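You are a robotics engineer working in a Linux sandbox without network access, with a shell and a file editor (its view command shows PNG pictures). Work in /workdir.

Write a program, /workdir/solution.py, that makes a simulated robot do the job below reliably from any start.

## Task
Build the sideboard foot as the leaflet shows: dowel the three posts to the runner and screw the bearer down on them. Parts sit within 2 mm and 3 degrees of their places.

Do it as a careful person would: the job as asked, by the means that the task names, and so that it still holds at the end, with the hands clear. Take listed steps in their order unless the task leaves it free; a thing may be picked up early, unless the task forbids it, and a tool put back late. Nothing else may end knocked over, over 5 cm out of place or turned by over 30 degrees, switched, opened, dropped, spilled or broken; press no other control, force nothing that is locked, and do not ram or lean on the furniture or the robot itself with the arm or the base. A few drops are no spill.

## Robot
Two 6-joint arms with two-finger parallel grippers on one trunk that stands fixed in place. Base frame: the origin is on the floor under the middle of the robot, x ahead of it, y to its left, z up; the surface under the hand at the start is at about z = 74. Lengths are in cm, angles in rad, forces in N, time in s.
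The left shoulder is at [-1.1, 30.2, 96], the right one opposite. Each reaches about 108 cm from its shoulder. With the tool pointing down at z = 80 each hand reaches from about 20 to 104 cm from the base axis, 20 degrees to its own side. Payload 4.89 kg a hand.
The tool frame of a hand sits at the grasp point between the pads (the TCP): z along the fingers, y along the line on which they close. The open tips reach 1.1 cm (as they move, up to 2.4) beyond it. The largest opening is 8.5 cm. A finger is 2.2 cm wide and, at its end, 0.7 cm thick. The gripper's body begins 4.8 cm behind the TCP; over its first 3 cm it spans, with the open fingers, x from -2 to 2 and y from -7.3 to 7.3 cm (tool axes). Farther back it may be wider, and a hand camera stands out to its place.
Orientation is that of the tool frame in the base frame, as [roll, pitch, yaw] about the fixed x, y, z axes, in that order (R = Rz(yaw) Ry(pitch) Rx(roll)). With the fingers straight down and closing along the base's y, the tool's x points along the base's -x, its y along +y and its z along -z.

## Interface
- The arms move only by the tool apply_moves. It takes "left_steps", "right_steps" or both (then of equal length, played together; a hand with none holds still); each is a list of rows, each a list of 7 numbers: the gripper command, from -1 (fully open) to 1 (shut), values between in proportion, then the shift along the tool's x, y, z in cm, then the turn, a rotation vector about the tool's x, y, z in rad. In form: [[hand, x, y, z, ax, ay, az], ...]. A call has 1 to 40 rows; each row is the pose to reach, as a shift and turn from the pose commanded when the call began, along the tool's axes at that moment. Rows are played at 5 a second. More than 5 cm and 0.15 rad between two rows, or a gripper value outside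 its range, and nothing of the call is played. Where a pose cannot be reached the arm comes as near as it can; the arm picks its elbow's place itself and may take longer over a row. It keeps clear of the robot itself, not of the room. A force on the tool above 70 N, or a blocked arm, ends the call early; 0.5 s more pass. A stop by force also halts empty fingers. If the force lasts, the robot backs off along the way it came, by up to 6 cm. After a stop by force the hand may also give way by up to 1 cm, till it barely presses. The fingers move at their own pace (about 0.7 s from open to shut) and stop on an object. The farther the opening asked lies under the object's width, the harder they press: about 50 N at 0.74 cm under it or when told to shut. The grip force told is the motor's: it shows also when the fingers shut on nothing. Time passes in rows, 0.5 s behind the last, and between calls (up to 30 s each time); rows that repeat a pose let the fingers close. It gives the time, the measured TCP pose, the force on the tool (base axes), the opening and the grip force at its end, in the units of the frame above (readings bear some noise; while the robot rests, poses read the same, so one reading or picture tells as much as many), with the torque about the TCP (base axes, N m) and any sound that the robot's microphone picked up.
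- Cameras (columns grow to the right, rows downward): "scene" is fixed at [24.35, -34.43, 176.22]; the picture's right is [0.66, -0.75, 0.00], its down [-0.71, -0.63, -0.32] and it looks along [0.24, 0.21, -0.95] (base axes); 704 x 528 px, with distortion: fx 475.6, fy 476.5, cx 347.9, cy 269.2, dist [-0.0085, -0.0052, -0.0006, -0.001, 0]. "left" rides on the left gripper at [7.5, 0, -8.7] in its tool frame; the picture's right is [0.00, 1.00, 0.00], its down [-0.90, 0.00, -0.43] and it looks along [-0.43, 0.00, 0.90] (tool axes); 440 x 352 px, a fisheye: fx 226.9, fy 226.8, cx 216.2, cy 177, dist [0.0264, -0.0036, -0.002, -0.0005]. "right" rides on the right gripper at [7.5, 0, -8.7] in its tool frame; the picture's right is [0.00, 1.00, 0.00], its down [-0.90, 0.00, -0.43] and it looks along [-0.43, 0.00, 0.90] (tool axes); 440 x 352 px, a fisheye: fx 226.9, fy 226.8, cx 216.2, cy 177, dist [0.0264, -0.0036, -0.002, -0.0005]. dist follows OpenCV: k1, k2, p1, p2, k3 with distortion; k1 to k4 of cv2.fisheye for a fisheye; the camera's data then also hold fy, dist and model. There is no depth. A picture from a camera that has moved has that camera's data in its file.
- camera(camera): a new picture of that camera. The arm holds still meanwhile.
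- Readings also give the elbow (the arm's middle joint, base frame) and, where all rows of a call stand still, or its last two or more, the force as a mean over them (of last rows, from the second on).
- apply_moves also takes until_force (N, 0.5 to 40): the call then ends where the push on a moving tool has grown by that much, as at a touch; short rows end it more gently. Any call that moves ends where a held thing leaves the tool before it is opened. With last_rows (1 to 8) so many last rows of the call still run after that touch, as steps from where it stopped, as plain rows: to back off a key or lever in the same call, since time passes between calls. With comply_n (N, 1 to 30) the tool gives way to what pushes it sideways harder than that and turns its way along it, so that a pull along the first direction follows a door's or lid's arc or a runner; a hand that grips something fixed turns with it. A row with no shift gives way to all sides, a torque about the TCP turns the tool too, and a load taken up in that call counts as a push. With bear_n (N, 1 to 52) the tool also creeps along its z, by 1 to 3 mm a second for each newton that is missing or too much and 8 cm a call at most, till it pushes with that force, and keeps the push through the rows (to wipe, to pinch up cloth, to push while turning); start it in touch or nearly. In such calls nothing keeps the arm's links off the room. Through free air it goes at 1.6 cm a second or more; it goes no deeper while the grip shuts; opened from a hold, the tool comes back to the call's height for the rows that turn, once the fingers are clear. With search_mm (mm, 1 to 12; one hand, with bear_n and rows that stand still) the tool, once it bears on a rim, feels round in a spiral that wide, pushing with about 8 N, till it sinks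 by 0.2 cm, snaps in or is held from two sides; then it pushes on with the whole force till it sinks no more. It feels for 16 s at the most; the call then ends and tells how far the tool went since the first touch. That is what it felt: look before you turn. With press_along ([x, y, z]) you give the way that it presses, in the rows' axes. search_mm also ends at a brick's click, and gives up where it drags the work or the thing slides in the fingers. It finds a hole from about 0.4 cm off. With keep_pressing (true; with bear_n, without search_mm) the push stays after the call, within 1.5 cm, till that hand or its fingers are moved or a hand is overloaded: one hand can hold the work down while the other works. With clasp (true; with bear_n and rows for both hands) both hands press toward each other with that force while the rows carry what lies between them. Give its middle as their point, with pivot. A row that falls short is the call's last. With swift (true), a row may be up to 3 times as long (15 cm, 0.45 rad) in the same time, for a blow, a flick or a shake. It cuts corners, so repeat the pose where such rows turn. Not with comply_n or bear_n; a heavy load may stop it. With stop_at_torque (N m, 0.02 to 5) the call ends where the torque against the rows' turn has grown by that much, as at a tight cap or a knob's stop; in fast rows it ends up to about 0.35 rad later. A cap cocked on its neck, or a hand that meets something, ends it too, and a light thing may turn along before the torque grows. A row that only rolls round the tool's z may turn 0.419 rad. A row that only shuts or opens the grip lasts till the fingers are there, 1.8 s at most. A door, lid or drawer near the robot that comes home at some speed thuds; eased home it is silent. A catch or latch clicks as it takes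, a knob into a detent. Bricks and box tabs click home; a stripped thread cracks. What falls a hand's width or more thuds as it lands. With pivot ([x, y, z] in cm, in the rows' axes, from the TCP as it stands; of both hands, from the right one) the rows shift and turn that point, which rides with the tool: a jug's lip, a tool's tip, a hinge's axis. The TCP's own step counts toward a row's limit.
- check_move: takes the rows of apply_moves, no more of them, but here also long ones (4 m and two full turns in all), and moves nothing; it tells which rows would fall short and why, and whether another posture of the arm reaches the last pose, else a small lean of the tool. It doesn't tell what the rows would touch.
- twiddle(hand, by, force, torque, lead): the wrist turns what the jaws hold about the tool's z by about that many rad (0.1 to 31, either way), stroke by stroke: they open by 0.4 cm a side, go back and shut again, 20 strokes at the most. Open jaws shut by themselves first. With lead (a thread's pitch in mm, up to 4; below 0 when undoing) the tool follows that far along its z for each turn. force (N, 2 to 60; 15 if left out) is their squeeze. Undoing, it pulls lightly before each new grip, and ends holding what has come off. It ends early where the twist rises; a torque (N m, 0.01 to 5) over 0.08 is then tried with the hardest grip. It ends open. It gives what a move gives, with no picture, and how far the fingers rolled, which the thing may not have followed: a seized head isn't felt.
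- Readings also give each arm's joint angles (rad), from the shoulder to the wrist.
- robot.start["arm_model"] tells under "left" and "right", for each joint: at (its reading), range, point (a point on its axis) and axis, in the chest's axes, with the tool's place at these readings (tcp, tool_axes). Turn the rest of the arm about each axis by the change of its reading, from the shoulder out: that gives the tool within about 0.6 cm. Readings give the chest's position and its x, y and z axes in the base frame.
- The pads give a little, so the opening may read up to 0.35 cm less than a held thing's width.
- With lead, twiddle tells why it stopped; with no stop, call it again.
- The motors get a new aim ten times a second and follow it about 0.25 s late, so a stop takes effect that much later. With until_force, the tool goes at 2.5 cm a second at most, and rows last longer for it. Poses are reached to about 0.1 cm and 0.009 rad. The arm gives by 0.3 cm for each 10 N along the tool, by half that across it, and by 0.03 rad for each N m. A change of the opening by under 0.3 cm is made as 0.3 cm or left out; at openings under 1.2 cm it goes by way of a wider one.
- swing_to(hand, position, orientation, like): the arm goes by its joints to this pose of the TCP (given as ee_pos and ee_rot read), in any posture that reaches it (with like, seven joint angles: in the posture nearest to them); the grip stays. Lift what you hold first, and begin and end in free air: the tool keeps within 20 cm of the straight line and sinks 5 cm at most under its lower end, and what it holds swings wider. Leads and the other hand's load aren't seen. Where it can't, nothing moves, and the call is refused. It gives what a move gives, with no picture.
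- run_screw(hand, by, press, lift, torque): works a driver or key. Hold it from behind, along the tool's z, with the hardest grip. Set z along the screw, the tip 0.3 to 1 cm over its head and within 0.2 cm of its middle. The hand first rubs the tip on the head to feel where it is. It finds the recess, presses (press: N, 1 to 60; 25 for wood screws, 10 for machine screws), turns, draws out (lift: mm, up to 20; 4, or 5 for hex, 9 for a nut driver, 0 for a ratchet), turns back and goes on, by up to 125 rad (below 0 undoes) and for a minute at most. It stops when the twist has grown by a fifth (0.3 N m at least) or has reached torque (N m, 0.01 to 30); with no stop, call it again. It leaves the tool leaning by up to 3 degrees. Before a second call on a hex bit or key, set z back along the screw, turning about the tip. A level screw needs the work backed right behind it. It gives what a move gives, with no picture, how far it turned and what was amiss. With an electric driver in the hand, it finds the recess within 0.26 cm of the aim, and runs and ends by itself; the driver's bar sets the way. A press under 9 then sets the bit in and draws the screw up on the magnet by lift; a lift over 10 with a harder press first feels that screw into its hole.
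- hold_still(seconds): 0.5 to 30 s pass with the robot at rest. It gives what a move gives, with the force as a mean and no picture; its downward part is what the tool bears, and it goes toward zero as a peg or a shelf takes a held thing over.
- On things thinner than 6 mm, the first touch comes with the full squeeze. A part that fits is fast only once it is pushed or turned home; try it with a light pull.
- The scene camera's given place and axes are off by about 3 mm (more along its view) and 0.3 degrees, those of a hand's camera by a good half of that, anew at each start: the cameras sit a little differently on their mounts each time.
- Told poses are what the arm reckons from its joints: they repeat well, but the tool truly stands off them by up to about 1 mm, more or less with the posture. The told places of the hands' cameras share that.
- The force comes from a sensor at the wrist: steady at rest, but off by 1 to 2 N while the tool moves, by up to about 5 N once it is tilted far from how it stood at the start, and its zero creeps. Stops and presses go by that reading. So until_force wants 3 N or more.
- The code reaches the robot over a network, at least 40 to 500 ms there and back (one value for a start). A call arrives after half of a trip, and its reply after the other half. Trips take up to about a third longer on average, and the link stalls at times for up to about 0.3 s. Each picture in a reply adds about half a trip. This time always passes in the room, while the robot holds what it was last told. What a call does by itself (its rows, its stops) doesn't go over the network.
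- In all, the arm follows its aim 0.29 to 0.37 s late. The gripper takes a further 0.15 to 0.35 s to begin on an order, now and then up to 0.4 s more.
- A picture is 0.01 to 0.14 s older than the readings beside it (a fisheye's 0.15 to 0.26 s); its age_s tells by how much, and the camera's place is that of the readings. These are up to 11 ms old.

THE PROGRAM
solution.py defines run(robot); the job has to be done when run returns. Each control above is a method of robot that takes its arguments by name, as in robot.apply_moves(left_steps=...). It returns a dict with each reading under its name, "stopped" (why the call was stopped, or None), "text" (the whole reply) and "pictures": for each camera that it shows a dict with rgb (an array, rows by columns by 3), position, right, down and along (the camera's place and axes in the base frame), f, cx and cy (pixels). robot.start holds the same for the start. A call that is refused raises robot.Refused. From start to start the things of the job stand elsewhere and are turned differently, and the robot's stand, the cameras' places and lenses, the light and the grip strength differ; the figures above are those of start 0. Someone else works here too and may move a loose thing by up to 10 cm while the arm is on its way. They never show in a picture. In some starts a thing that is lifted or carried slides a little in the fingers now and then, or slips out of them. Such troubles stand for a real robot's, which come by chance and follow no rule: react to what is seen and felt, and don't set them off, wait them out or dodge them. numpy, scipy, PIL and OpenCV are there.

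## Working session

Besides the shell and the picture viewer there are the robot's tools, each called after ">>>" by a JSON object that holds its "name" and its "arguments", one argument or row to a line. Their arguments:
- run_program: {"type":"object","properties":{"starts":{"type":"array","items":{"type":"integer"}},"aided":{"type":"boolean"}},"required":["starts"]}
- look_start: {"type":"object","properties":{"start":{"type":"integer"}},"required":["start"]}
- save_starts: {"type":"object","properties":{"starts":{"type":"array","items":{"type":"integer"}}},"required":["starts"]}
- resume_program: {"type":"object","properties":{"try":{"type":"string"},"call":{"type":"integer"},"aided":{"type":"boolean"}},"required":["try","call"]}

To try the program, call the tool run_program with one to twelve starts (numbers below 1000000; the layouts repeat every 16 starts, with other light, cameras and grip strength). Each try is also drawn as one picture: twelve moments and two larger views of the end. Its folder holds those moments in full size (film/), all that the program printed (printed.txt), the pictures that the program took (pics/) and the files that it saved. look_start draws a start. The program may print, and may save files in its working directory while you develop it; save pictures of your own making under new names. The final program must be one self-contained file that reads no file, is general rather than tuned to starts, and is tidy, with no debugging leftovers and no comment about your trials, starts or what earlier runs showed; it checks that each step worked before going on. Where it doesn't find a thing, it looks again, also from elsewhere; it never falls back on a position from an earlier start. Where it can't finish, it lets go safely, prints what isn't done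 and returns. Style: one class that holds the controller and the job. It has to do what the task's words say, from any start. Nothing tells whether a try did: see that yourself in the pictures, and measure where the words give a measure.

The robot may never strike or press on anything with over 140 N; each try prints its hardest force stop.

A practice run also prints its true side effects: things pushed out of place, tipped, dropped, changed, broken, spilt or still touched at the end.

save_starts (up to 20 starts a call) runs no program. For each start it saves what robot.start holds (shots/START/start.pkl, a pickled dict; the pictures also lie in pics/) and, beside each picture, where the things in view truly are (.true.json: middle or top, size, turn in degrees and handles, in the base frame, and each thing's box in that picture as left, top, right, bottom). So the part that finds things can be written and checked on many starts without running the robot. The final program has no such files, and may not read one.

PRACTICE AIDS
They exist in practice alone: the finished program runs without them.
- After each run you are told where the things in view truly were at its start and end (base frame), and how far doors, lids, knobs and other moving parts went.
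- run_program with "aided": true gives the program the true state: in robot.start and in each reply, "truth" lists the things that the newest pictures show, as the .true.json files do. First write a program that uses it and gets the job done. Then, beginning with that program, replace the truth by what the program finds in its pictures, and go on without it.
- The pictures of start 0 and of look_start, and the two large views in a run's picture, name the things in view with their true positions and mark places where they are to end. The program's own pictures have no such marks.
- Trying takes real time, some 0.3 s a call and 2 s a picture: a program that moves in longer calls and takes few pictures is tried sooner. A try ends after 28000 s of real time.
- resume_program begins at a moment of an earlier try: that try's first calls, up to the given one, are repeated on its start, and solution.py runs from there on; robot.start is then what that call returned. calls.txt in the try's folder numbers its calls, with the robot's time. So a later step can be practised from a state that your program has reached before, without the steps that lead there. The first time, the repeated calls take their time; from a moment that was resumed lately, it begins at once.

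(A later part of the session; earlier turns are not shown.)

```bash
cd /workdir; sed -n 420,760p dev/b_job.py
```

```text
            if len(misfits) >= 14 and misfits.std() < 0.4:
                self.mount[hand] = error
                return self.runner.put(frame)
        raise Trouble(f'the {hand} camera cannot be calibrated')

    def sort_posts(self, overview):
        """Tells the narrow post from the wide ones."""
        for view in overview:
            view.frame = view.told @ self.mount[view.hand]
        for post in self.posts:
            views = [self.view_from('left', pointing_down([*post.frame[:2, 3], 88]))]
            views += [view for view in overview if np.linalg.norm(view.frame[:2, 3] - post.frame[:2, 3]) < 30]
            seen = best(fit(views, Thing(part, post.frame @ pose(turn=(0, 0, turn))), reaches=(8, 6, 4, 2.5, 2))
                        for part in (WIDE, NARROW) for turn in (0, np.pi / 2))
            post.part, post.frame = seen.part, seen.frame
        if [post.part is NARROW for post in self.posts].count(True) != 1:
            raise Trouble('the posts cannot be told apart')

    def sort_slots(self):
        """Tells the stand's dowels from its screws by their colour."""
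        def viewpoint(ahead=-2, aside=2.5):
            return self.grasp('right', self.stand.spot(0, 0, 87), QUARTERS[1::2]) @ pose((ahead, aside, 0))

        views = [self.watch(self.stand, 'right', viewpoint, 0.55), self.view_from('right', viewpoint(-2, -2.5)),
                 self.view_from('right', viewpoint(-5, 0))]
        self.stand.put(self.fit_thing(self.stand, views).frame)
        order = sorted(SLOTS, key=partial(slot_yellowness, views, self.stand.frame))
        self.screw_slots, self.dowel_slots = sorted(order[:3]), sorted(order[3:])

    def find_parts(self):
        overview = self.survey()
        self.park('right')
        self.calibrate_camera('left')
        self.sort_posts(overview)
        self.park('left')
        self.calibrate_camera('right')
        self.sort_slots()

    # ------------------------------------------------------------------------------------ dowels

    def take_dowel(self):
        """Draws a dowel out of the stand; tells with which hand."""
        slot = self.dowel_slots[0]

        def grasp():
            return self.grasp(hand, self.stand.spot(*slot, 80.6), QUARTERS, self.stand)

        for _ in range(4):
            hand = self.hand_for(self.stand.spot(*slot, 80.6)[:3, 3], 'right')
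            self.opening[hand] = 2.4
            self.watch(self.stand, hand, lambda: raised(grasp(), 6) @ pose((-2, 0, 0)), 0.55)
            if self.close_on(hand, grasp(), DOWEL.size[0]):
                place = upright(*self.stand.spot(*self.dowel_slots.pop(0), 77.8)[:3, 3], heading(self.tool(hand)))
                in_hand = inverse(self.tool(hand)) @ place
                in_hand[1, 3] = 0
                self.hold(hand, Thing(DOWEL, place), in_hand)
                self.lift(hand, 2, stride=0.5)
                self.lift(hand, 2)
                return hand
        raise Trouble('no dowel comes out of the stand')

    def insert_dowel(self, hand, x):
        def goal():
            tool = self.grasp(hand, self.runner.spot(x, 0, RUNNER_TOP + 4.6), np.arange(0, 6, np.pi / 6), self.runner)
            return tool @ pose((-self.held[hand].in_hand[0, 3], 0, 0))

        for _ in range(3):
            self.watch(self.runner, hand, lambda: at_height(goal(), 85) @ pose((-2, 0, 0)))
            self.travel(hand, goal(), rest=1)
            self.settle(hand, goal(), 4.3)
            self.lower(hand, RUNNER_TOP + 2.8, 15, 0.15)
            if self.height(hand) < RUNNER_TOP + 3.9:
                self.let_go(hand, 2.4)
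                self.runner.holes.remove(x)
                return self.rise(hand, 82.5)
        raise Trouble('the dowel does not go into its hole')

    def set_dowel(self, x):
        hand = self.take_dowel()
        self.insert_dowel(hand, x)
        if not any(self.press(hand, DOWEL_TOP, force) for force in (48, 60)):
            raise Trouble('the dowel does not go home')

    # ------------------------------------------------------------------------------------ posts

    def take_post(self, post):
        """Lifts a post by its ends; tells with which hand."""
        def grasp():
            return self.grasp(hand, raised(post.frame, 0.7), QUARTERS[1::2], post)

        for _ in range(4):
            hand = self.hand_for(raised(post.frame, 0.7)[:3, 3], 'left')
            self.opening[hand] = post.part.size[0] + 2.0
            self.watch(post, hand, lambda: raised(grasp(), 8))
            if self.close_on(hand, grasp(), post.part.size[0]):
                self.hold(hand, post, inverse(grasp()) @ post.frame)
                self.lift(hand, 3, stride=1.5, rest=2)
                return hand
        raise Astray(post)

    def insert_post(self, hand, post, x):
        def goal():
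            seats = [self.runner.spot(x, 0, DOWEL_TOP + 3.3) @ pose(turn=(0, 0, turn)) for turn in (0, np.pi)]
            return min((seat @ inverse(post.in_hand) for seat in seats), key=lambda tool: abs(heading(tool)))

        for _ in range(3):
            self.watch(self.runner, hand, lambda: self.over_runner(x, 87) @ pose((-4, 0, 0)))
            self.measure_load(hand)
            self.move(hand, raised(goal(), 1), goal(), stride=2, rest=1)
            self.settle(hand, goal(), 4.0)
            self.lower(hand, goal()[2, 3] - 1.9, 22, 0.15)
            self.measure_load(hand)
            if (self.tool(hand) @ post.in_hand)[2, 3] < DOWEL_TOP + 2.7:
                self.let_go(hand, post.part.size[0] + 2.0)
                post.frame = self.runner.spot(x, 0, POST_TOP - 3)
                self.runner.riders.append(post)
                return self.rise(hand, 87.0)
            self.lift(hand, 3, rest=2)
        raise Trouble(f'the {post.part.name} does not go onto its dowels')

    def set_post(self, part, x):
        post = min((post for post in self.posts if post.part is part and post not in self.runner.riders),
                   key=lambda post: np.linalg.norm(post.frame[:2, 3] - self.runner.spot(x, 0, 0)[:2, 3]))
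        hand = self.take_post(post)
        self.insert_post(hand, post, x)
        if not any(self.press(hand, POST_TOP, force) for force in (64 if part is WIDE else 48, 66)):
            raise Trouble(f'the {part.name} does not go home')

    # ------------------------------------------------------------------------------------ a fallen post

    def fit_tumbled(self, thing, views, starts):
        thing.holes, fits = [], []
        for thing.frame in starts:
            fits.append(self.fit_thing(thing, views, slack=TUMBLED, reaches=(7, 5, 3, 2.5, 2)))
        thing.holes, thing.frame = list(thing.part.marks), best(fits).frame
        return best(fits).quality

    def inspect(self, post):
        """Measures how a post lies and, if an end is up, which; False if it is not where it was thought."""
        self.park('right')
        views = [self.view_from('left', pointing_down([*post.frame[:2, 3], post.top() + 8], yaw)) for yaw in (1.3, 0, -1.3)]
        swaps = [pose(turn=turn) for turn in (*np.eye(3) * np.pi / 2, *np.outer((0, 1, -1), (1.2092,) * 3))]
        quality = self.fit_tumbled(post, views, [post.frame @ swap for swap in swaps])
        if post.frame[2, 2] < 0:
            post.frame = post.frame @ FLIP
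        if post.frame[2, 2] > 0.9 and foot_darkness(views, post) > 0.3:
            post.frame = post.frame @ FLIP
        return quality > 0.7

    def find_fallen(self, thing):
        poses, inspect = (stretched_poses, self.inspect_bearer) if thing is self.bearer else (tumbled_poses, self.inspect)
        self.park('right')
        x, y = thing.frame[:2, 3]
        for ahead, aside in ((0, 0), (0, 14), (8, -6), (-8, 6), (0, -16)):
            views = self.look_around('left', x + ahead, y + aside)
            for starts in poses(views, thing.part, (x + ahead, y + aside), self.standing(thing), self.clearance):
                if self.fit_tumbled(thing, views, starts) > 0.5 and self.stands_free(thing.part, thing.frame, thing) \
                        and inspect(thing):
                    return
        raise Trouble(f'the fallen {thing.part.name} is not found')

    def clear_spot(self, post):
        """The place and direction on the bench with the most room for tipping a post."""
        def tools(spot):
            return [raised(spot, 2.5) @ FLIP @ pose(turn=(0, lean, 0)) for lean in (TIPPING, 0, TIPPING - np.pi / 2)]

        def room(spot):
            points = np.vstack([carry(tool, body) for tool in tools(spot)])
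            beyond = np.maximum(points[:, :2], (spot[0, 3], -np.inf))
            least = min(3.0, gap(points, self.standing(post)), self.clearance(beyond).min())
            return least - 0.02 * np.linalg.norm(spot[:2, 3] - post.frame[:2, 3]) - 0.2 * abs(yaw_of(spot))

        body = np.vstack([hand_points(7.5), lattice((-6, -6, -30), (6, 6, -20))[::3]])
        shoulder = self.robot.start['arm_model']['left']['point'][0][:2]
        places = [place for place in product(range(28, 72, 2), range(-14, 34, 2))
                  if min(self.clearance(place), gap([(*place, BENCH + 1)], self.standing(post))) > 5
                  and np.linalg.norm(np.subtract(place, shoulder)) > 34]
        spots = [upright(*place, BENCH, yaw) for place, yaw in product(places, np.linspace(-2, 2, 9))]
        for spot in sorted(spots, key=room, reverse=True)[:150]:
            if self.reaches('left', raised(tools(spot)[1], 15), *tools(spot)):
                return spot
        raise Trouble(f'there is no room to stand the {post.part.name} up')

    def fetching_grasp(self, hand, post, goal):
        """The grasp from above, on any two faces of a post, that leaves the hand most room."""
        options = []
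        for axis, side, back in product(range(3), (1, -1), (0.9, 2.0)):
            across = side * post.frame[:3, axis]
            level = pointing_down(post.frame[:3, 3], np.arctan2(-across[0], across[1]))
            grasp = level @ pose(turn=(-np.arcsin(across[2]), 0, 0)) @ pose((0, 0, -back))
            twist = max(abs(heading(grasp)), abs(heading(goal @ inverse(post.frame) @ grasp)))
            if abs(across[2]) < 0.6:
                self.opening[hand] = post.part.size[axis] + 1.8
                room = min(0.8, self.room(hand, [raised(grasp, z) for z in (0, 2, 4, 6)], post))
                options.append((room - 0.2 * back - 0.5 * abs(across[2]) - 0.03 * twist - (twist > 2.4), grasp))
        return max(options, key=lambda option: option[0])[1]

    def shift_post(self, hand, post, grasp, goal):
        in_hand = inverse(grasp) @ post.frame
        width = np.abs(in_hand[1, :3]) @ post.part.size
        self.opening[hand] = width + 1.8
        if self.close_on(hand, grasp, width):
            self.hold(hand, post, in_hand)
            self.lift(hand, 4.5)
            self.travel(hand, raised(goal @ inverse(in_hand), 4.5), rest=1)
            self.lower(hand, self.height(hand) - 5, 5, 0.3)
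            self.let_go(hand, width + 1.8).frame = goal
            self.lift(hand, 8)

    def tip_post(self, post, spot):
        """Gives a post that rests at a spot a quarter turn about the spot's y."""
        axes = (inverse(spot) @ post.frame)[:2, :3]
        ahead, aside = axes[:, np.argmax(np.abs(axes[0]))]
        level = pointing_down(post.frame[:3, 3], yaw_of(spot) + np.arctan(aside / ahead))
        tipped = pose(turn=-np.pi / 2 * level[:3, 1]) @ post.frame
        grasp = level @ pose(turn=(0, TIPPING, 0)) @ pose((0, 0, -1.2))
        self.shift_post('left', post, grasp, laid_down(post.part, tipped, spot))

    def stand_up(self, post):
        """Finds a fallen post and tips it, a quarter turn at a time, till it stands on its foot."""
        self.find_fallen(post)
        spot = None
        for _ in range(7):
            flat = post.corners()[:, 2].min() < BENCH + 0.4 and np.abs(post.frame[2, :3]).max() > 0.995
            grasp = self.grasp('left', raised(post.frame, 0.7), QUARTERS[1::2], post)
            if flat and post.frame[2, 2] > 0.9 and (spot is not None or self.room('left', [grasp], post) > 0.8):
                post.frame = post.spot(0, 0, BENCH + 3)
                return
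            spot = self.clear_spot(post) if spot is None else spot
            there = inverse(spot) @ post.frame
            if abs(there[2, 2]) < 0.9 and there[0, 2] < 0:
                post.frame, there = post.frame @ FLIP, there @ FLIP
            if flat and np.linalg.norm(there[:2, 3]) < 2 and max(there[0, 2], -there[2, 2]) > 0.95:
                self.tip_post(post, spot)
            else:
                hand = self.hand_for(raised(post.frame, 0.9)[:3, 3], 'left')
                ready = laid_down(post.part, post.frame, spot)
                self.shift_post(hand, post, self.fetching_grasp(hand, post, ready), ready)
            if not self.inspect(post):
                self.find_fallen(post)
        raise Trouble(f'the fallen {post.part.name} cannot be stood up')

    # ------------------------------------------------------------------------------------ bearer

    def take_bearer(self):
        bearer = self.bearer
        self.opening['left'] = 7.5
        for _ in range(4):
            self.watch(bearer, 'left', partial(self.overlook, bearer), 0.6)
            yaws = [wrap(yaw_of(bearer.frame) + turn) for turn in (0, np.pi)]
            grasp = pointing_down(carry(bearer.frame, (0, 0, 1.4)), max(yaw for yaw in yaws if yaw < 2.4))
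            if self.close_on('left', grasp, BEARER.size[1]):
                if 0.0 in self.fit_thing(bearer, [self.look('left')], reaches=FINE).marks:
                    self.hold('left', bearer, inverse(grasp) @ bearer.frame)
                    return self.lift('left', 1.5)
                self.jaws('left', 7.5)
        raise Astray(bearer)

    def beside_runner(self):
        """A free place for the bearer on the robot's side of the runner."""
        side = np.sign(inverse(self.runner.frame)[1, 3])
        body = lattice(*np.outer((-0.5, 0.5), BEARER.size))
        spots = [self.runner.spot(x, 11 * side, BENCH + 0.9) for x in (0, -3, -6, -9)]
        return max(spots, key=lambda spot: min(2.5, gap(carry(spot, body), self.standing(self.bearer))))

    def lay_bearer(self):
        """Carries the bearer low from the bench's edge to the runner, and only there up onto the posts."""
        bearer = self.bearer

        def holding_at(place):
            return max((place @ pose(turn=(0, 0, turn)) @ inverse(bearer.in_hand) for turn in (0, np.pi)), key=heading)

        def goal():
            return holding_at(self.runner.spot(0, 0, BEARER_TOP - 0.9))

        if bearer.frame[0, 3] < self.beside_runner()[0, 3] - 1:
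            self.travel('left', raised(holding_at(self.beside_runner()), 1.5), rest=0)
        for _ in range(3):
            self.move('left', at_height(self.aim['left'], goal()[2, 3] + 2.5), raised(goal(), 2.5))
            touched = self.lower('left', goal()[2, 3] + 0.8, 5, 0.4)
            if not touched:
                self.settle('left', raised(goal(), 0.8))
            if touched or self.lower('left', goal()[2, 3] - 0.6, 5, 0.12):
                self.let_go('left', 7.5).frame = self.runner.spot(0, 0, BEARER_TOP - 0.9)
                return self.lift('left', 5)
            self.watch(self.runner, 'left', lambda: goal() @ pose((0, 8, -5)), 0.6)
        raise Trouble('the bearer does not come to rest on the posts')

    def set_bearer(self):
        self.park('right')
        self.watch(self.runner, 'left', partial(self.overlook, self.runner))
        holes = np.outer(BEARER.marks, (1, 0, 0))
        for allowed in (0.11, 0.13, 0.15, 0.17):
            self.take_bearer()
            self.lay_bearer()
            self.watch(self.bearer, 'left', partial(self.overlook, self.bearer), 0.6)
            if np.abs(carry(inverse(self.runner.frame) @ self.bearer.frame, holes) - holes)[:, :2].max() < allowed:
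                return self.runner.riders.append(self.bearer)
        raise Trouble('the bearer does not lie true on the posts')

    # ------------------------------------------------------------------------------------ a fallen bearer

    def inspect_bearer(self, bearer):
        """Measures how the bearer lies and, if a broad face is up, which; False if it is not where it was thought."""
        self.park('right')
        over = self.overlook(bearer)
        views = [self.view_from('left', over @ pose(shift)) for shift in ((5, -9, 0), (-7, 0, 0), (5, 9, 0))]
        if self.fit_tumbled(bearer, views, [bearer.frame @ pose(turn=(roll, 0, 0)) for roll in (0, 0.3, -0.3)]) < 0.6:
            return False
        if abs(bearer.frame[2, 2]) > 0.7:
            bearer.frame = bearer.frame @ (FLIP if bearer.frame[2, 2] < 0 else np.eye(4))
            view = self.view_from('left', self.grasp('left', bearer.spot(0, 0, bearer.top() + 4), QUARTERS) @ pose((-3, 0, 0)))
            bearer.frame = self.fit_thing(bearer, [view], slack=(0.3, 0.3, 0, 0, 0, 0), reaches=FINE).frame
            if sink_contrast(view, bearer) < 0.13:
                bearer.frame = bearer.frame @ FLIP
        return True

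    def bearer_grips(self, offsets):
        """Tool poses in the bearer's frame: across its width and across its thickness, at offsets along it."""
        return [pose(turn=(0, end, 0)) @ pose(turn=(quarter * np.pi / 2, 0, 0)) @ pose((offset, 0, -(1.4, 2.2)[quarter % 2]))
                for end, quarter, offset in product((0, np.pi), range(4), offsets)]

    def open_for(self, hand, part, grip):
        """Opens the hand for a grip on a part; tells the part's width there."""
        width = np.abs(grip[:3, 1]) @ part.size
        self.opening[hand] = width + 1.8
        return width

    def drag_bearer(self):
        """Draws the bearer away from the runner under the finger tips."""
        away = self.runner.frame[:3, 1] * np.sign((inverse(self.runner.frame) @ self.bearer.frame)[1, 3])
        self.opening['left'] = 0
        tool = self.grasp('left', self.bearer.spot(0, 0, self.bearer.top() + 2.4), QUARTERS, self.bearer)
        self.travel('left', raised(tool, 2))
        if self.lower('left', BENCH + 3, 5):
            self.move('left', pose(6 * away) @ self.aim['left'], stride=0.7, bear_n=10)
            self.aim['left'] = self.tool('left')
        self.lift('left', 6)
        self.bearer.frame = pose(6 * away) @ self.bearer.frame

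    def hand_over(self, grip):
```

```bash
cd /workdir; sed -n 760,1053p dev/b_job.py
```

```text
    def hand_over(self, grip):
        """Passes the left hand's load to the right one, which takes it at this grip in the load's frame."""
        load = self.held['left']
        self.travel('left', MEETING)
        self.measure_load('left', slides=(0, 0.7, 1.4))
        goal = self.tool('left') @ load.in_hand @ grip
        width = self.open_for('right', load.part, grip)
        self.travel('right', goal @ pose((0, 0, -9)))
        if self.move('right', goal, stride=0.6, until_force=8) or abs(self.jaws('right', 0) - width) > 0.35:
            raise Trouble(f'the {load.part.name} cannot be handed over')
        self.let_go('left', load.width + 1.8)
        self.hold('right', load, inverse(grip))
        self.move('left', MEETING @ pose((0, 0, -9)), stride=2)
        self.park('left')

    def shift_bearer(self, grip):
        """Lays the bearer beside the runner, with a quarter turn from hand to hand if that brings its top round."""
        bearer, hand = self.bearer, 'left'
        if not self.close_on(hand, bearer.frame @ grip, self.open_for(hand, BEARER, grip)):
            return
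        self.hold(hand, bearer, inverse(grip))
        self.lift(hand, 2)
        if grip[2, 2] > 0.5 or grip[2, 1] < -0.5:
            offset = grip[:3, 3] @ grip[:3, 0]
            turned = (grip @ pose(turn=(-np.pi / 2, 0, 0)))[:3, :3]
            taking = next(each for each in self.bearer_grips([offset - 11]) if np.allclose(each[:3, :3], turned))
            self.hand_over(taking)
            hand, grip = 'right', taking
        spot = self.beside_runner()
        level = self.grasp(hand, at_height(spot, BENCH + np.abs(grip[:3, 2]) @ BEARER.size / 2), QUARTERS[::2])
        goal = level @ pose(grip[:3, 3] @ grip[:3, :3])
        self.travel(hand, raised(goal, 2.5), rest=1)
        self.lower(hand, goal[2, 3] - 0.6, 5, 0.2)
        self.let_go(hand, bearer.width + 1.8).frame = goal @ bearer.in_hand
        self.lift(hand, 8)

    def right_bearer(self):
        """Finds the fallen bearer and brings it to lie flat, with its top up and room for the hand."""
        def room(grip):
            self.open_for('left', BEARER, grip)
            return self.room('left', [raised(bearer.frame @ grip, z) for z in (0, 2, 4, 6)], bearer)

        def merit(grip):
            return min(0.8, room(grip)) - 0.4 * grip[2, 1] - 0.02 * abs(grip[0, 3]) - (bearer.frame @ grip)[2, 2]

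        bearer = self.bearer
        self.find_fallen(bearer)
        for _ in range(6):
            middle = self.bearer_grips([0])[2]
            if bearer.frame[2, 2] > 0.998 and bearer.frame[2, 3] < BENCH + 1.3 and room(middle) > 0.6:
                bearer.frame = bearer.spot(0, 0, BENCH + 0.9)
                return
            grips = [grip for grip in self.bearer_grips((2, 4, 6, 8))
                     if (bearer.frame @ grip)[2, 2] < -0.65 and abs(heading(bearer.frame @ grip)) < 2.3 and room(grip) > 0.15]
            if grips:
                self.shift_bearer(max(grips, key=merit))
            else:
                self.drag_bearer()
            if not self.inspect_bearer(bearer):
                self.find_fallen(bearer)
        raise Trouble('the fallen bearer cannot be laid right')

    # ------------------------------------------------------------------------------------ screws

    def take_driver(self):
        driver = self.driver
        self.opening['right'] = 7.0

        def viewpoint(turn=np.pi / 2):
            return pointing_down([*driver.frame[:2, 3], 101], wrap(yaw_of(self.block.frame) + turn))

        for _ in range(3):
            views = [self.watch(self.block, 'right', viewpoint, 0.55), self.view_from('right', viewpoint(np.pi))]
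            driver.put(self.fit_thing(driver, views, reaches=(8, 5, 3, 2)).frame)
            grasp = pointing_down([*driver.frame[:2, 3], DRIVER_TOP - 2.85], wrap(yaw_of(driver.frame) + np.pi))
            if self.close_on('right', grasp, 4.2):
                self.hold('right', driver, inverse(at_height(grasp, self.height('right'))) @ driver.frame)
                self.block.riders.remove(driver)
                self.panel_offset = driver.in_hand[2, 3] - panel_ends(self.look('right'), self.tool('right'))[0]
                return self.lift('right', 8, stride=1)
        raise Trouble('the driver cannot be gripped')

    def follow_driver(self, view):
        """Corrects the driver's pose for its sliding and tilting in the fingers; a tilt makes its panel seem longer."""
        near, far = panel_ends(view, self.tool('right'))
        tilt = pose(turn=(0, TILT_PER_CM * (far - near - PANEL), 0))
        self.driver.in_hand = tilt @ pose((0, 0, near + self.panel_offset), (np.pi, 0, 0))

    def bit_at(self, point, above=0.0, yaw=np.pi):
        """The tool pose that holds the driver upright with the tip of its bit this far over a point."""
        return raised(upright(*point, yaw), above) @ inverse(self.driver.in_hand @ BIT)

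    def bring_bit(self, goal):
        """Brings the bit down to a goal from just above it; False if it touches something on the way."""
        self.move('right', raised(goal, 2.0), raised(goal, 1.2), stride=2, rest=1)
        if self.lower('right', goal[2, 3], 4, 0.3):
            return False
        self.settle('right', goal, 21.0)
        return True

    def run_driver(self, **options):
        try:
            self.reading = self.robot.run_screw(hand='right', **options)
        except self.robot.Refused:
            self.reading = self.robot.hold_still(seconds=0.5)
        self.aim['right'] = self.tool('right')
        self.check_loads()

    def take_screw(self):
        """Draws a screw out of the stand on the magnet of the bit."""
        def over_head(above):
            return self.bit_at(self.stand.spot(*self.screw_slots[0], SCREW_HEAD)[:3, 3], above)

        def watch_slot():
            """How dark the slot looks: a head hides it, an empty one shows its hole."""
            view = self.watch(self.stand, 'right', lambda: over_head(7) @ pose((-5, 0, 0)), 0.6)
            self.follow_driver(view)
            return find_mark(view, view.usable, self.stand.frame, np.array([*self.screw_slots[0], 1.95]), 0.24, 0.3)[1] or 0.0

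        if not self.held['right']:
            self.take_driver()
        full = watch_slot()
        for nudge in NUDGES:
            self.move('right', over_head(6))
            if self.bring_bit(over_head(0.6) @ pose((nudge, 0, 0))):
                self.run_driver(by=6, press=5, lift=20)
            self.lift('right', 3, stride=0.5)
            self.lift('right', 3)
            if watch_slot() > max(0.08, full + 0.04):
                return self.screw_slots.pop(0)
        raise Trouble('the screw does not come out of the stand')

    def drive_screw(self, x):
        def viewpoint():
            return self.bit_at(self.bearer.spot(x, 0, BEARER_TOP)[:3, 3], SCREW_HANG + 5) @ pose((-4, 0, 0))

        for nudge in NUDGES:
            view = self.watch(self.runner, 'right', viewpoint, 0.5)
            self.follow_driver(view)
            hole, _ = self.hole_in(self.bearer, x, view)
            self.bring_bit(self.bit_at(hole, SCREW_HANG + 0.7) @ pose((nudge, 0, 0)))
            self.run_driver(by=125, press=35, lift=15)
            tight = 'twist' in (self.reading['stopped'] or '')
            self.follow_driver(self.look('right'))
            down = (self.tool('right') @ self.driver.in_hand @ BIT)[2, 3] < BEARER_TOP + 0.3
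            self.rise('right', self.bit_at(hole, SCREW_HANG + 2)[2, 3])
            if tight and down:
                if self.hole_in(self.bearer, x, self.view_from('right', viewpoint()))[1]:
                    raise Trouble('the screw has been lost on the way')
                return self.bearer.holes.remove(x)
        raise Trouble('the screw does not go home')

    def set_screw(self, x):
        self.park('left')
        self.take_screw()
        self.drive_screw(x)
        askew, _, reach = (self.driver.in_hand @ BIT)[:3, 3]
        if abs(askew) > 0.8 or reach > 19.9:
            self.return_driver()

    def side_view(self, turn=0.0):
        return self.over_runner(0, 86, turn) @ pose((6.5, 0, 0)) @ pose(turn=(0, -0.6, 0))

    def side_grip(self, pitch, back):
        z = RUNNER_TOP + 0.35 + 1.1 * np.cos(pitch)
        depth = ((POST_TOP - z) * np.cos(pitch) - 2.25) / np.sin(pitch) - 2.5
        return (self.over_runner(0, z) @ pose((-depth, 0, 0)) @ pose(turn=(0, pitch - np.pi / 2, 0))
                @ pose((0, 0, -2.5 - back)))

    def set_middle_screw(self):
        """The narrow post can spin on its one dowel, so the left hand holds it square meanwhile."""
        self.take_screw()
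        self.travel('right', pointing_down([*self.stand.frame[:2, 3], 114]), rest=0)
        self.opening['left'] = 6.5
        self.watch(self.runner, 'left', lambda: self.over_runner(0, 96) @ pose((-2, 0, 0)), 0.5)
        self.move('left', self.over_runner(0, 96) @ pose((6.5, 0, 0)), self.side_view(), rest=1)
        pitches = (pitch for pitch in SIDE_PITCHES if self.reaches('left', self.side_grip(pitch, 5), self.side_grip(pitch, 0)))
        pitch = next(pitches, SIDE_PITCHES[0])
        self.move('left', self.side_grip(pitch, 5), rest=2)
        try:
            if self.move('left', self.side_grip(pitch, 0), stride=0.5, until_force=6):
                raise Trouble('the fingers do not get round the narrow post')
            self.settle('left', self.side_grip(pitch, 0), 1.0)
            if abs(self.jaws('left', 0) - NARROW.size[0]) > 0.3:
                raise Trouble('the narrow post is not held square')
            self.drive_screw(0.0)
        finally:
            self.jaws('left', 6.5)
            self.move('left', self.side_grip(pitch, 5), stride=1)
            self.move('left', self.side_view())

    def return_driver(self):
        """Stands the driver in its hole in the block again, turned as it was."""
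        def over_hole(above, hole=None):
            hole = self.block.spot(-DRIVER_SEAT, 0, BLOCK_TOP)[:3, 3] if hole is None else hole
            return self.bit_at(hole, above, yaw_of(self.block.frame))

        for nudge in NUDGES:
            view = self.watch(self.block, 'right', lambda: over_hole(8) @ pose((-3, 0, 0)), 0.6)
            self.follow_driver(view)
            hole, _ = self.hole_in(self.block, -DRIVER_SEAT, view)
            if self.bring_bit(over_hole(0.5, hole) @ pose((nudge, 0, 0))):
                self.lower('right', over_hole(-7)[2, 3], 7, 0.3)
            if self.height('right') < over_hole(-5.5)[2, 3]:
                self.let_go('right', 7.0).frame = self.driver_seat()
                self.block.riders.append(self.driver)
                return self.lift('right', 7, stride=1.5)
            self.rise('right', over_hole(3)[2, 3])
        raise Trouble('the driver does not go into its block')

    def post_turns(self, view):
        """How far a view shows each post turned against the runner."""
        self.runner.put(self.fit_thing(self.runner, [view], reaches=FINE).frame)
        fits = [self.fit_thing(post, [view], slack=(0.3, 0.3, 0, 0, 0, 0.3), reaches=FINE) for post in self.posts]
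        return [wrap(yaw_of(seen.frame) - yaw_of(self.runner.frame), np.pi) if seen.quality > 0.6 else np.inf for seen in fits]

    def check_foot(self):
        self.park('right')
        turns = []
        for turn in (0.5, -0.5, 0.0):
            self.move('left', self.side_view(turn), rest=2)
            turns.append(self.post_turns(self.look('left')))
        self.move('left', self.over_runner(0, 96) @ pose((6.5, 0, 0)))
        if np.abs(np.median(turns, axis=0)).max() > np.radians(3):
            raise Trouble('a post does not stand square')

    # ------------------------------------------------------------------------------------ the whole

    def steps(self):
        steps = [('find the parts', self.find_parts)]
        for name, part, x, holes in STATIONS:
            steps += [(f'set a dowel for the {name} post', partial(self.set_dowel, hole)) for hole in holes]
            steps += [(f'set the {name} post', partial(self.set_post, part, x))]
        return steps + [('lay the bearer on the posts', self.set_bearer),
                        ('drive the right screw', partial(self.set_screw, 12.5)),
                        ('drive the left screw', partial(self.set_screw, -12.5)),
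                        ('drive the middle screw', self.set_middle_screw),
                        ('put the driver back', self.return_driver), ('check the foot', self.check_foot)]

    def persist(self, step):
        """Does a step, and does it anew after setting right a part that has gone astray in it."""
        astray = None
        for _ in range(7):
            try:
                if astray:
                    self.recover(astray)
                return step()
            except Astray as mishap:
                astray = mishap.args[0]
        raise Trouble(f'the {astray.part.name} cannot be kept in hand')

    def recover(self, thing):
        if thing in self.posts:
            self.stand_up(thing)
        elif thing is self.bearer:
            self.right_bearer()
        else:
            raise Trouble(f'the {thing.part.name} is lost')

    def put_back(self, hand):
        """Sets what the hand holds down where it was taken from."""
        load = self.held[hand]
        if load is self.driver:
            return self.return_driver()
        goal = load.frame @ inverse(load.in_hand)
        self.lift(hand, 4)
        self.travel(hand, raised(goal, 6))
        self.lower(hand, goal[2, 3] - 0.3, 5)
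        self.let_go(hand, min(OPEN, load.width + 1.8))
        self.lift(hand, 6)

    def clear_hands(self):
        for hand in HANDS:
            try:
                if self.held[hand]:
                    self.put_back(hand)
                self.park(hand)
            except (Trouble, Astray, self.robot.Refused):
                print(f'The {hand} hand could not be cleared properly.')

    def build(self):
        steps = self.steps()
        try:
            while steps:
                self.persist(steps[0][1])
                steps.pop(0)
            print('The foot is built.')
        except Exception as trouble:
            print(f'Stopped: {trouble}. Not done: ' + '; '.join(name for name, _ in steps) + '.')
        self.clear_hands()


def run(robot):
    FootBuilder(robot).build()
```

```bash
cd /workdir; cat dev/t32.py; cat dev/tlib.py; cat dev/dbg.py; grep -n '.\{121,\}' dev/a_vision.py dev/b_job.py | cut -c1-60
```

```text
exec(open('/workdir/dev/tlib.py').read())
from multiprocessing import Pool
has_hue=lambda *a:True
def do(run):
    name=os.path.basename(run); P=pics(name)
    if len(P)<6: return ''
    vs=[RV(name,n,np.eye(4)) for n in P[:6]]
    if not vs[0].who.startswith('survey'): return ''
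    b=FootBuilder(Fake); r=[]
    for part,key,cnt,area in ((RUNNER,'foot runner',3,(16,72,-40,20)),(BEARER,'foot bearer',3,(16,72,-40,20)),(STAND,'screw stand',5,(16,84,-66,0))):
        f=[true_frame(v,key) for v in vs]; f=[x for x in f if x is not None]
        if not f: r.append('--'); continue
        S=b.search(vs,[part],cnt,area); good=[s for s in S if np.linalg.norm(s.frame[:2,3]-f[0][:2,3])<1]; bad=[s for s in S if not any(s is g for g in good)]
        r.append(f"{key[-6:]} {good and (round(float(good[0].quality),2),len(good[0].marks))} bad {bad and (round(float(bad[0].quality),2),len(bad[0].marks))}")
    return name+' '+' | '.join(r)
with Pool(2) as p:
    for r in p.imap(do,sorted(glob.glob('/workdir/runs/032*')+glob.glob('/workdir/runs/02[024]*')+glob.glob('/workdir/runs/030*')+glob.glob('/workdir/runs/00[45]*'))):
        if r: print(r)
import sys,pickle,json,glob,time,os
exec(open('/workdir/dev/a_vision.py').read()); exec(open('/workdir/dev/b_job.py').read())
np.set_printoptions(precision=3,suppress=True,linewidth=170)
def V(f,w=8.5,err=np.eye(4)): return make_view(pickle.load(open(f,'rb')),w,err)
def draw(view,items,sc=2):
    im=np.clip(view.rgb,0,255).astype(np.uint8)[...,::-1].copy(); im[view.usable==0]=im[view.usable==0]//2+np.array([60,0,60],np.uint8)
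    im=cv2.resize(im,None,fx=sc,fy=sc,interpolation=cv2.INTER_CUBIC)
    for part,frame in items:
        p,_,_=box_edges(part.size,carry(inverse(frame),view.frame[:3,3]))
        for q in (project(view,carry(frame,p))+.5)*sc-.5: cv2.circle(im,tuple(np.round(q).astype(int)),1,(0,255,0),-1)
    return im
def sheet(ims,cols,out='/workdir/pics/a.png'):
    ims=list(ims)
    while len(ims)%cols: ims.append(ims[0]*0)
    cv2.imwrite(out,np.vstack([np.hstack(ims[i:i+cols]) for i in range(0,len(ims),cols)]))
def RV(run,n,err=None):
    d=pickle.load(open(glob.glob(f'/workdir/runs/{run}*')[0]+f'/v{n:03d}.pkl','rb')); v=make_view(d,d['width'],d.get('mount',np.eye(4)) if err is None else err); v.truth=d['truth']; v.who=d['who']; v.d=d; v.hand=d.get('hand'); return v
def pics(run): return sorted(int(f[-7:-4]) for f in glob.glob(glob.glob(f'/workdir/runs/{run}*')[0]+'/v???.pkl'))
def true_frame(v,name):
    t=[t for t in v.truth if t['name']==name]
    return upright(*t[0]['centre'],np.radians(t[0]['yaw'])) if t else None
class Fake:
    start={f'{h}_{k}':v for h in HANDS for k,v in (('ee_pos',[0,0,0]),('ee_rot',[0,0,0]))}


import os, pickle, json, time, inspect, traceback
np.set_printoptions(precision=2, suppress=True, linewidth=200)
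LOG = open('log.txt', 'a', buffering=1); say = print
def print(*a, **k): say(*a, **k, file=LOG)
SKIP = ('play', 'move', 'run', 'call', '<listcomp>', '<module>', 'look', 'main', '_run_code', '_run_module_code', 'run_path', '_run_module_as_main', '<genexpr>', '<lambda>', 'build', 'step', 'view_from', 'wrapped', 'lift')
def who(n=9): return '<'.join(fr.function for fr in inspect.stack(0)[2:n] if fr.function not in SKIP)
class Spy:
    def __init__(s, robot): s.r = robot; s.n = 0; s.start = robot.start; s.Refused = robot.Refused; s.known = {}; s.last = robot.start; s.seen = []; s.b = None
    def __getattr__(s, name):
        f = getattr(s.r, name)
        def call(**kw):
            try: res = f(**kw)
            except s.Refused as e: print('REFUSED', name, e); raise
            s.n += 1; w = who()
            if name == 'camera':
                h = kw['camera']; s.last = res if 'left_ee_pos' in res else s.last
                d = dict(res['pictures'][h]); d['who'] = w; d['truth'] = res.get('truth'); d['width'] = s.last[h + '_width'] if h != 'scene' else 0
                d['hand'] = h; d['mount'] = s.b.mount.get(h); s.b.reading = s.last; d['tools'] = {k: s.b.tool(k) for k in HANDS}; d['held'] = {k: v and (v.part.name, v.in_hand) for k, v in s.b.held.items()}
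                pickle.dump(d, open(f'v{s.n:03d}.pkl', 'wb')); s.seen = res.get('truth') or []
                extra = ''
                load = s.b.held.get(h)
                if load and s.seen:
                    T = s.b.tool(h); key = {'driver': 'electric cross screwdriver'}.get(load.part.name, load.part.name)
                    c = [t for t in s.seen if t['name'].endswith(key)]
                    if c:
                        t = min(c, key=lambda t: np.linalg.norm(np.array(t['centre']) - T[:3, 3]))
                        extra = f"INHAND {load.part.name} {carry(inverse(T), t['centre'])} tilt {t.get('tilt')} model {load.in_hand[:3, 3]}"
                        sh = [q for q in s.seen if q['name'].endswith('shaft')]
                        if load.part is DRIVER and sh:
                            p, q = carry(inverse(T), t['centre']), carry(inverse(T), sh[0]['centre'])
                            extra = f"TIP true {q + (q - p) * 0.466} model {(load.in_hand @ BIT)[:3, 3]}"
                print(f'#{s.n} pic {h[0]} {w}', extra)
                for t in s.seen:
                    if t['name'] in ('foot runner', 'foot bearer', 'screw stand', 'tool block', 'narrow post'):
                        o = s.known.get(t['name']); s.known[t['name']] = t
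                        if o and np.linalg.norm(np.subtract(o['centre'], t['centre'])[:2]) > 0.8 and abs(o['centre'][2] - t['centre'][2]) < 0.3 and t['centre'][2] < 78 and not load:
                            print('MOVED', t['name'], o['centre'], o.get('yaw'), '->', t['centre'], t.get('yaw'))
            elif 'left_ee_pos' in res:
                s.last = res
                hs = [h for h in HANDS if h + '_steps' in kw or kw.get('hand') == h] or HANDS
                for h in hs:
                    print(f"#{s.n} t{res['t']:.0f} {h[0]} {w[:44]}", np.array(res[h + '_ee_pos']), *(['rot', np.array(res[h + '_ee_rot']) * 57.3] if name == 'run_screw' else []), 'F', np.array(res[h + '_ft_force']), 'w', res[h + '_width'], 'g', round(res[h + '_grip_force']), re.sub(r'stopped in row \d+ \(\w+ hand\): the force on the tool changed by as much.*', 'TOUCH', res['stopped'] or '')[:200])
                for l in res['text'].split('\n'):
                    if not l.startswith(('t:', 'left_', 'right_', 'chest', 'stopped', 'stops so far', 'truth', 'left joints allow', 'right joints allow', 'turned: 0.0')) and l.strip(): print('      |', l[:400])
            return res
        return call
    def show(s, *names):
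        for t in s.seen:
            if any(n in t['name'] for n in names): print('      T', t['name'], t['centre'], t.get('yaw'), t.get('tilt'), t.get('foot_top_z'))
import re
SPY = None
_fit, _cal, _grey = fit, calibrate, slot_yellowness
def fit(views, thing, *a, **k):
    s = _fit(views, thing, *a, **k); w = who(7); part, start = thing.part, thing.frame
    if not any(x in w for x in ('search', 'fit_block', 'sort_posts', 'fit_tumbled')):
        c = [t for t in SPY.seen if part.name in t['name'] and 'shaft' not in t['name']]
        t = c and min(c, key=lambda t: np.linalg.norm(np.array(t['centre']) - s.frame[:3, 3]))
        d = inverse(start) @ s.frame
        print(f'   fit {part.name} q{s.quality:.2f} n{s.sought.astype(int)} m{len(s.marks)} d', d[:3, 3], np.degrees(turn_of(d)).round(1), 'err', t and (s.frame[:3, 3] - t['centre']), w[:30])
    return s
def calibrate(views, start):
    r = _cal(views, start); print('   cal', len(r[2]), round(r[2].std(), 3)); return r
def slot_yellowness(*a):
    g = _grey(*a); print('   grey', a[2], round(g, 2)); return g
_foot = foot_darkness
def foot_darkness(views, post):
    e = _foot(views, post); print('   foot', round(e, 2)); return e
_sink = sink_contrast
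def sink_contrast(view, bearer):
    e = _sink(view, bearer); print('   sink', round(e, 2), [t.get('tilt') for t in SPY.seen if 'bearer' in t['name']]); return e
_tumbled = FootBuilder.fit_tumbled
def fit_tumbled(self, post, views, starts):
    q = _tumbled(self, post, views, starts)
    c = [t for t in SPY.seen if post.part.name in t['name']]
    t = c and min(c, key=lambda t: np.linalg.norm(np.array(t['centre']) - post.frame[:3, 3]))
    print(f'   tumbled {post.part.name} q{q:.2f} at', post.frame[:3, 3], 'up', post.frame[2, :3], 'z', post.frame[:3, 2], 'err', t and post.frame[:3, 3] - t['centre'], t and (t.get('size'), t.get('tilt')))
    return q
FootBuilder.fit_tumbled = fit_tumbled
_spot = FootBuilder.clear_spot
def clear_spot(self, post):
    t0 = time.time(); s = _spot(self, post); print('   spot', s[:3, 3], round(yaw_of(s), 2), round(time.time() - t0, 1), 's'); return s
FootBuilder.clear_spot = clear_spot
_persist = FootBuilder.persist
def persist(self, step):
    try: return _persist(self, step)
    except Trouble: raise
    except Exception: print('CRASH', traceback.format_exc()); raise
FootBuilder.persist = persist
_recover = FootBuilder.recover
def recover(self, thing):
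    save(self, f'fall{self.robot.n}'); return _recover(self, thing)
FootBuilder.recover = recover
def save(b, tag):
    def enc(v):
        if isinstance(v, Thing): return ('T', id(v))
        if isinstance(v, list): return [enc(x) for x in v]
        if isinstance(v, dict): return {k: enc(x) for k, x in v.items()}
        return v
    alls = {id(t): t for t in b.things + [h for h in b.held.values() if h]}
    d = {k: enc(v) for k, v in vars(b).items() if k not in ('robot', 'steps')}
    d['all'] = {i: {k: (v.name if k == 'part' else enc(v)) for k, v in vars(t).items()} for i, t in alls.items()}
    pickle.dump(d, open(f'state_{tag}.pkl', 'wb')); print('STATE', tag, 'call', b.robot.n)
def load(b, path, n=0):
    d = pickle.load(open(path, 'rb')); alls = d.pop('all'); parts = {v.name: v for k, v in globals().items() if isinstance(v, Part)}
    objs = {i: Thing(DOWEL, None) for i in alls}
    def dec(v):
        if isinstance(v, tuple) and len(v) == 2 and isinstance(v[0], str) and v[0] == 'T': return objs[v[1]]
        if isinstance(v, list): return [dec(x) for x in v]
        if isinstance(v, dict): return {k: dec(x) for k, x in v.items()}
        return v
    for i, t in alls.items(): vars(objs[i]).update({k: parts[v] if k == 'part' else dec(v) for k, v in t.items()})
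    vars(b).update({k: dec(v) for k, v in d.items()}); b.reading = {**b.reading, **b.robot.start}; b.robot.start = {**pickle.load(open('/workdir/shots/0/start.pkl', 'rb')), **b.robot.start}; b.robot.last = b.reading; b.robot.n = n
def begin(robot, path=None, n=0, first=0):
    global SPY
    SPY = Spy(robot); b = SPY.b = FootBuilder(SPY)
    if path: load(b, path, n)
    steps = b.steps()
    def wrap_step(i, name, f):
        def step():
            save(b, i if not os.path.exists(f'state_{i}.pkl') else f'{i}_{b.robot.n}'); print('STEP', i, name); return f()
        return name, step
    b.steps = lambda: [wrap_step(i, *s) for i, s in enumerate(steps)][first:]
    return b
def finish(b):
    try: b.build()
    except Exception: print('CRASH', traceback.format_exc())
    for h in HANDS: b.robot.camera(camera=h)
    b.robot.camera(camera='scene')
def run(robot): finish(begin(robot))
def which(robot, cases):
    for case in cases:
        for l in open(f'/workdir/runs/{case[0]}/log.txt'):
            m = re.match(rf'#{case[2]} t(\d+) (\w) \S* ?\[(.*?)\]', l)
            if m and abs(int(m[1]) - robot.start['t']) < 1.6 and np.allclose(np.array(m[3].split(), float), robot.start[{'l': 'left', 'r': 'right'}[m[2]] + '_ee_pos'], atol=0.1): return case
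    raise Exception('no case')
dev/a_vision.py:160:    view.orange = (np.clip((saturation -
dev/a_vision.py:255:    shift = [peak(np.array([cut]))[0][0]
dev/a_vision.py:344:        return np.concatenate([s.weights
dev/a_vision.py:445:    return RegularGridInterpolator((grid
dev/a_vision.py:485:    flat = [Rotation.from_euler('xyz', (
dev/a_vision.py:493:        scores = np.array([solid[tuple(n
dev/a_vision.py:549:    disc = np.array([(r * np.cos(angle),
dev/b_job.py:87:    square[2, :3], square[0, :3] = (np.copys
dev/b_job.py:143:                self.aim[hand] = self.tool(
dev/b_job.py:349:            if np.linalg.norm(seen.frame[:2
dev/b_job.py:560:        views = [self.view_from('left', poi
dev/b_job.py:570:        poses, inspect = (stretched_poses, 
dev/b_job.py:731:            view = self.view_from('left', s
dev/b_job.py:739:        return [pose(turn=(0, end, 0)) @ po
dev/b_job.py:813:                     if (bearer.frame @ gri
dev/b_job.py:877:            return find_mark(view, view.usa
dev/b_job.py:936:        pitches = (pitch for pitch in SIDE_
dev/b_job.py:974:        return [wrap(yaw_of(seen.frame) - y
```

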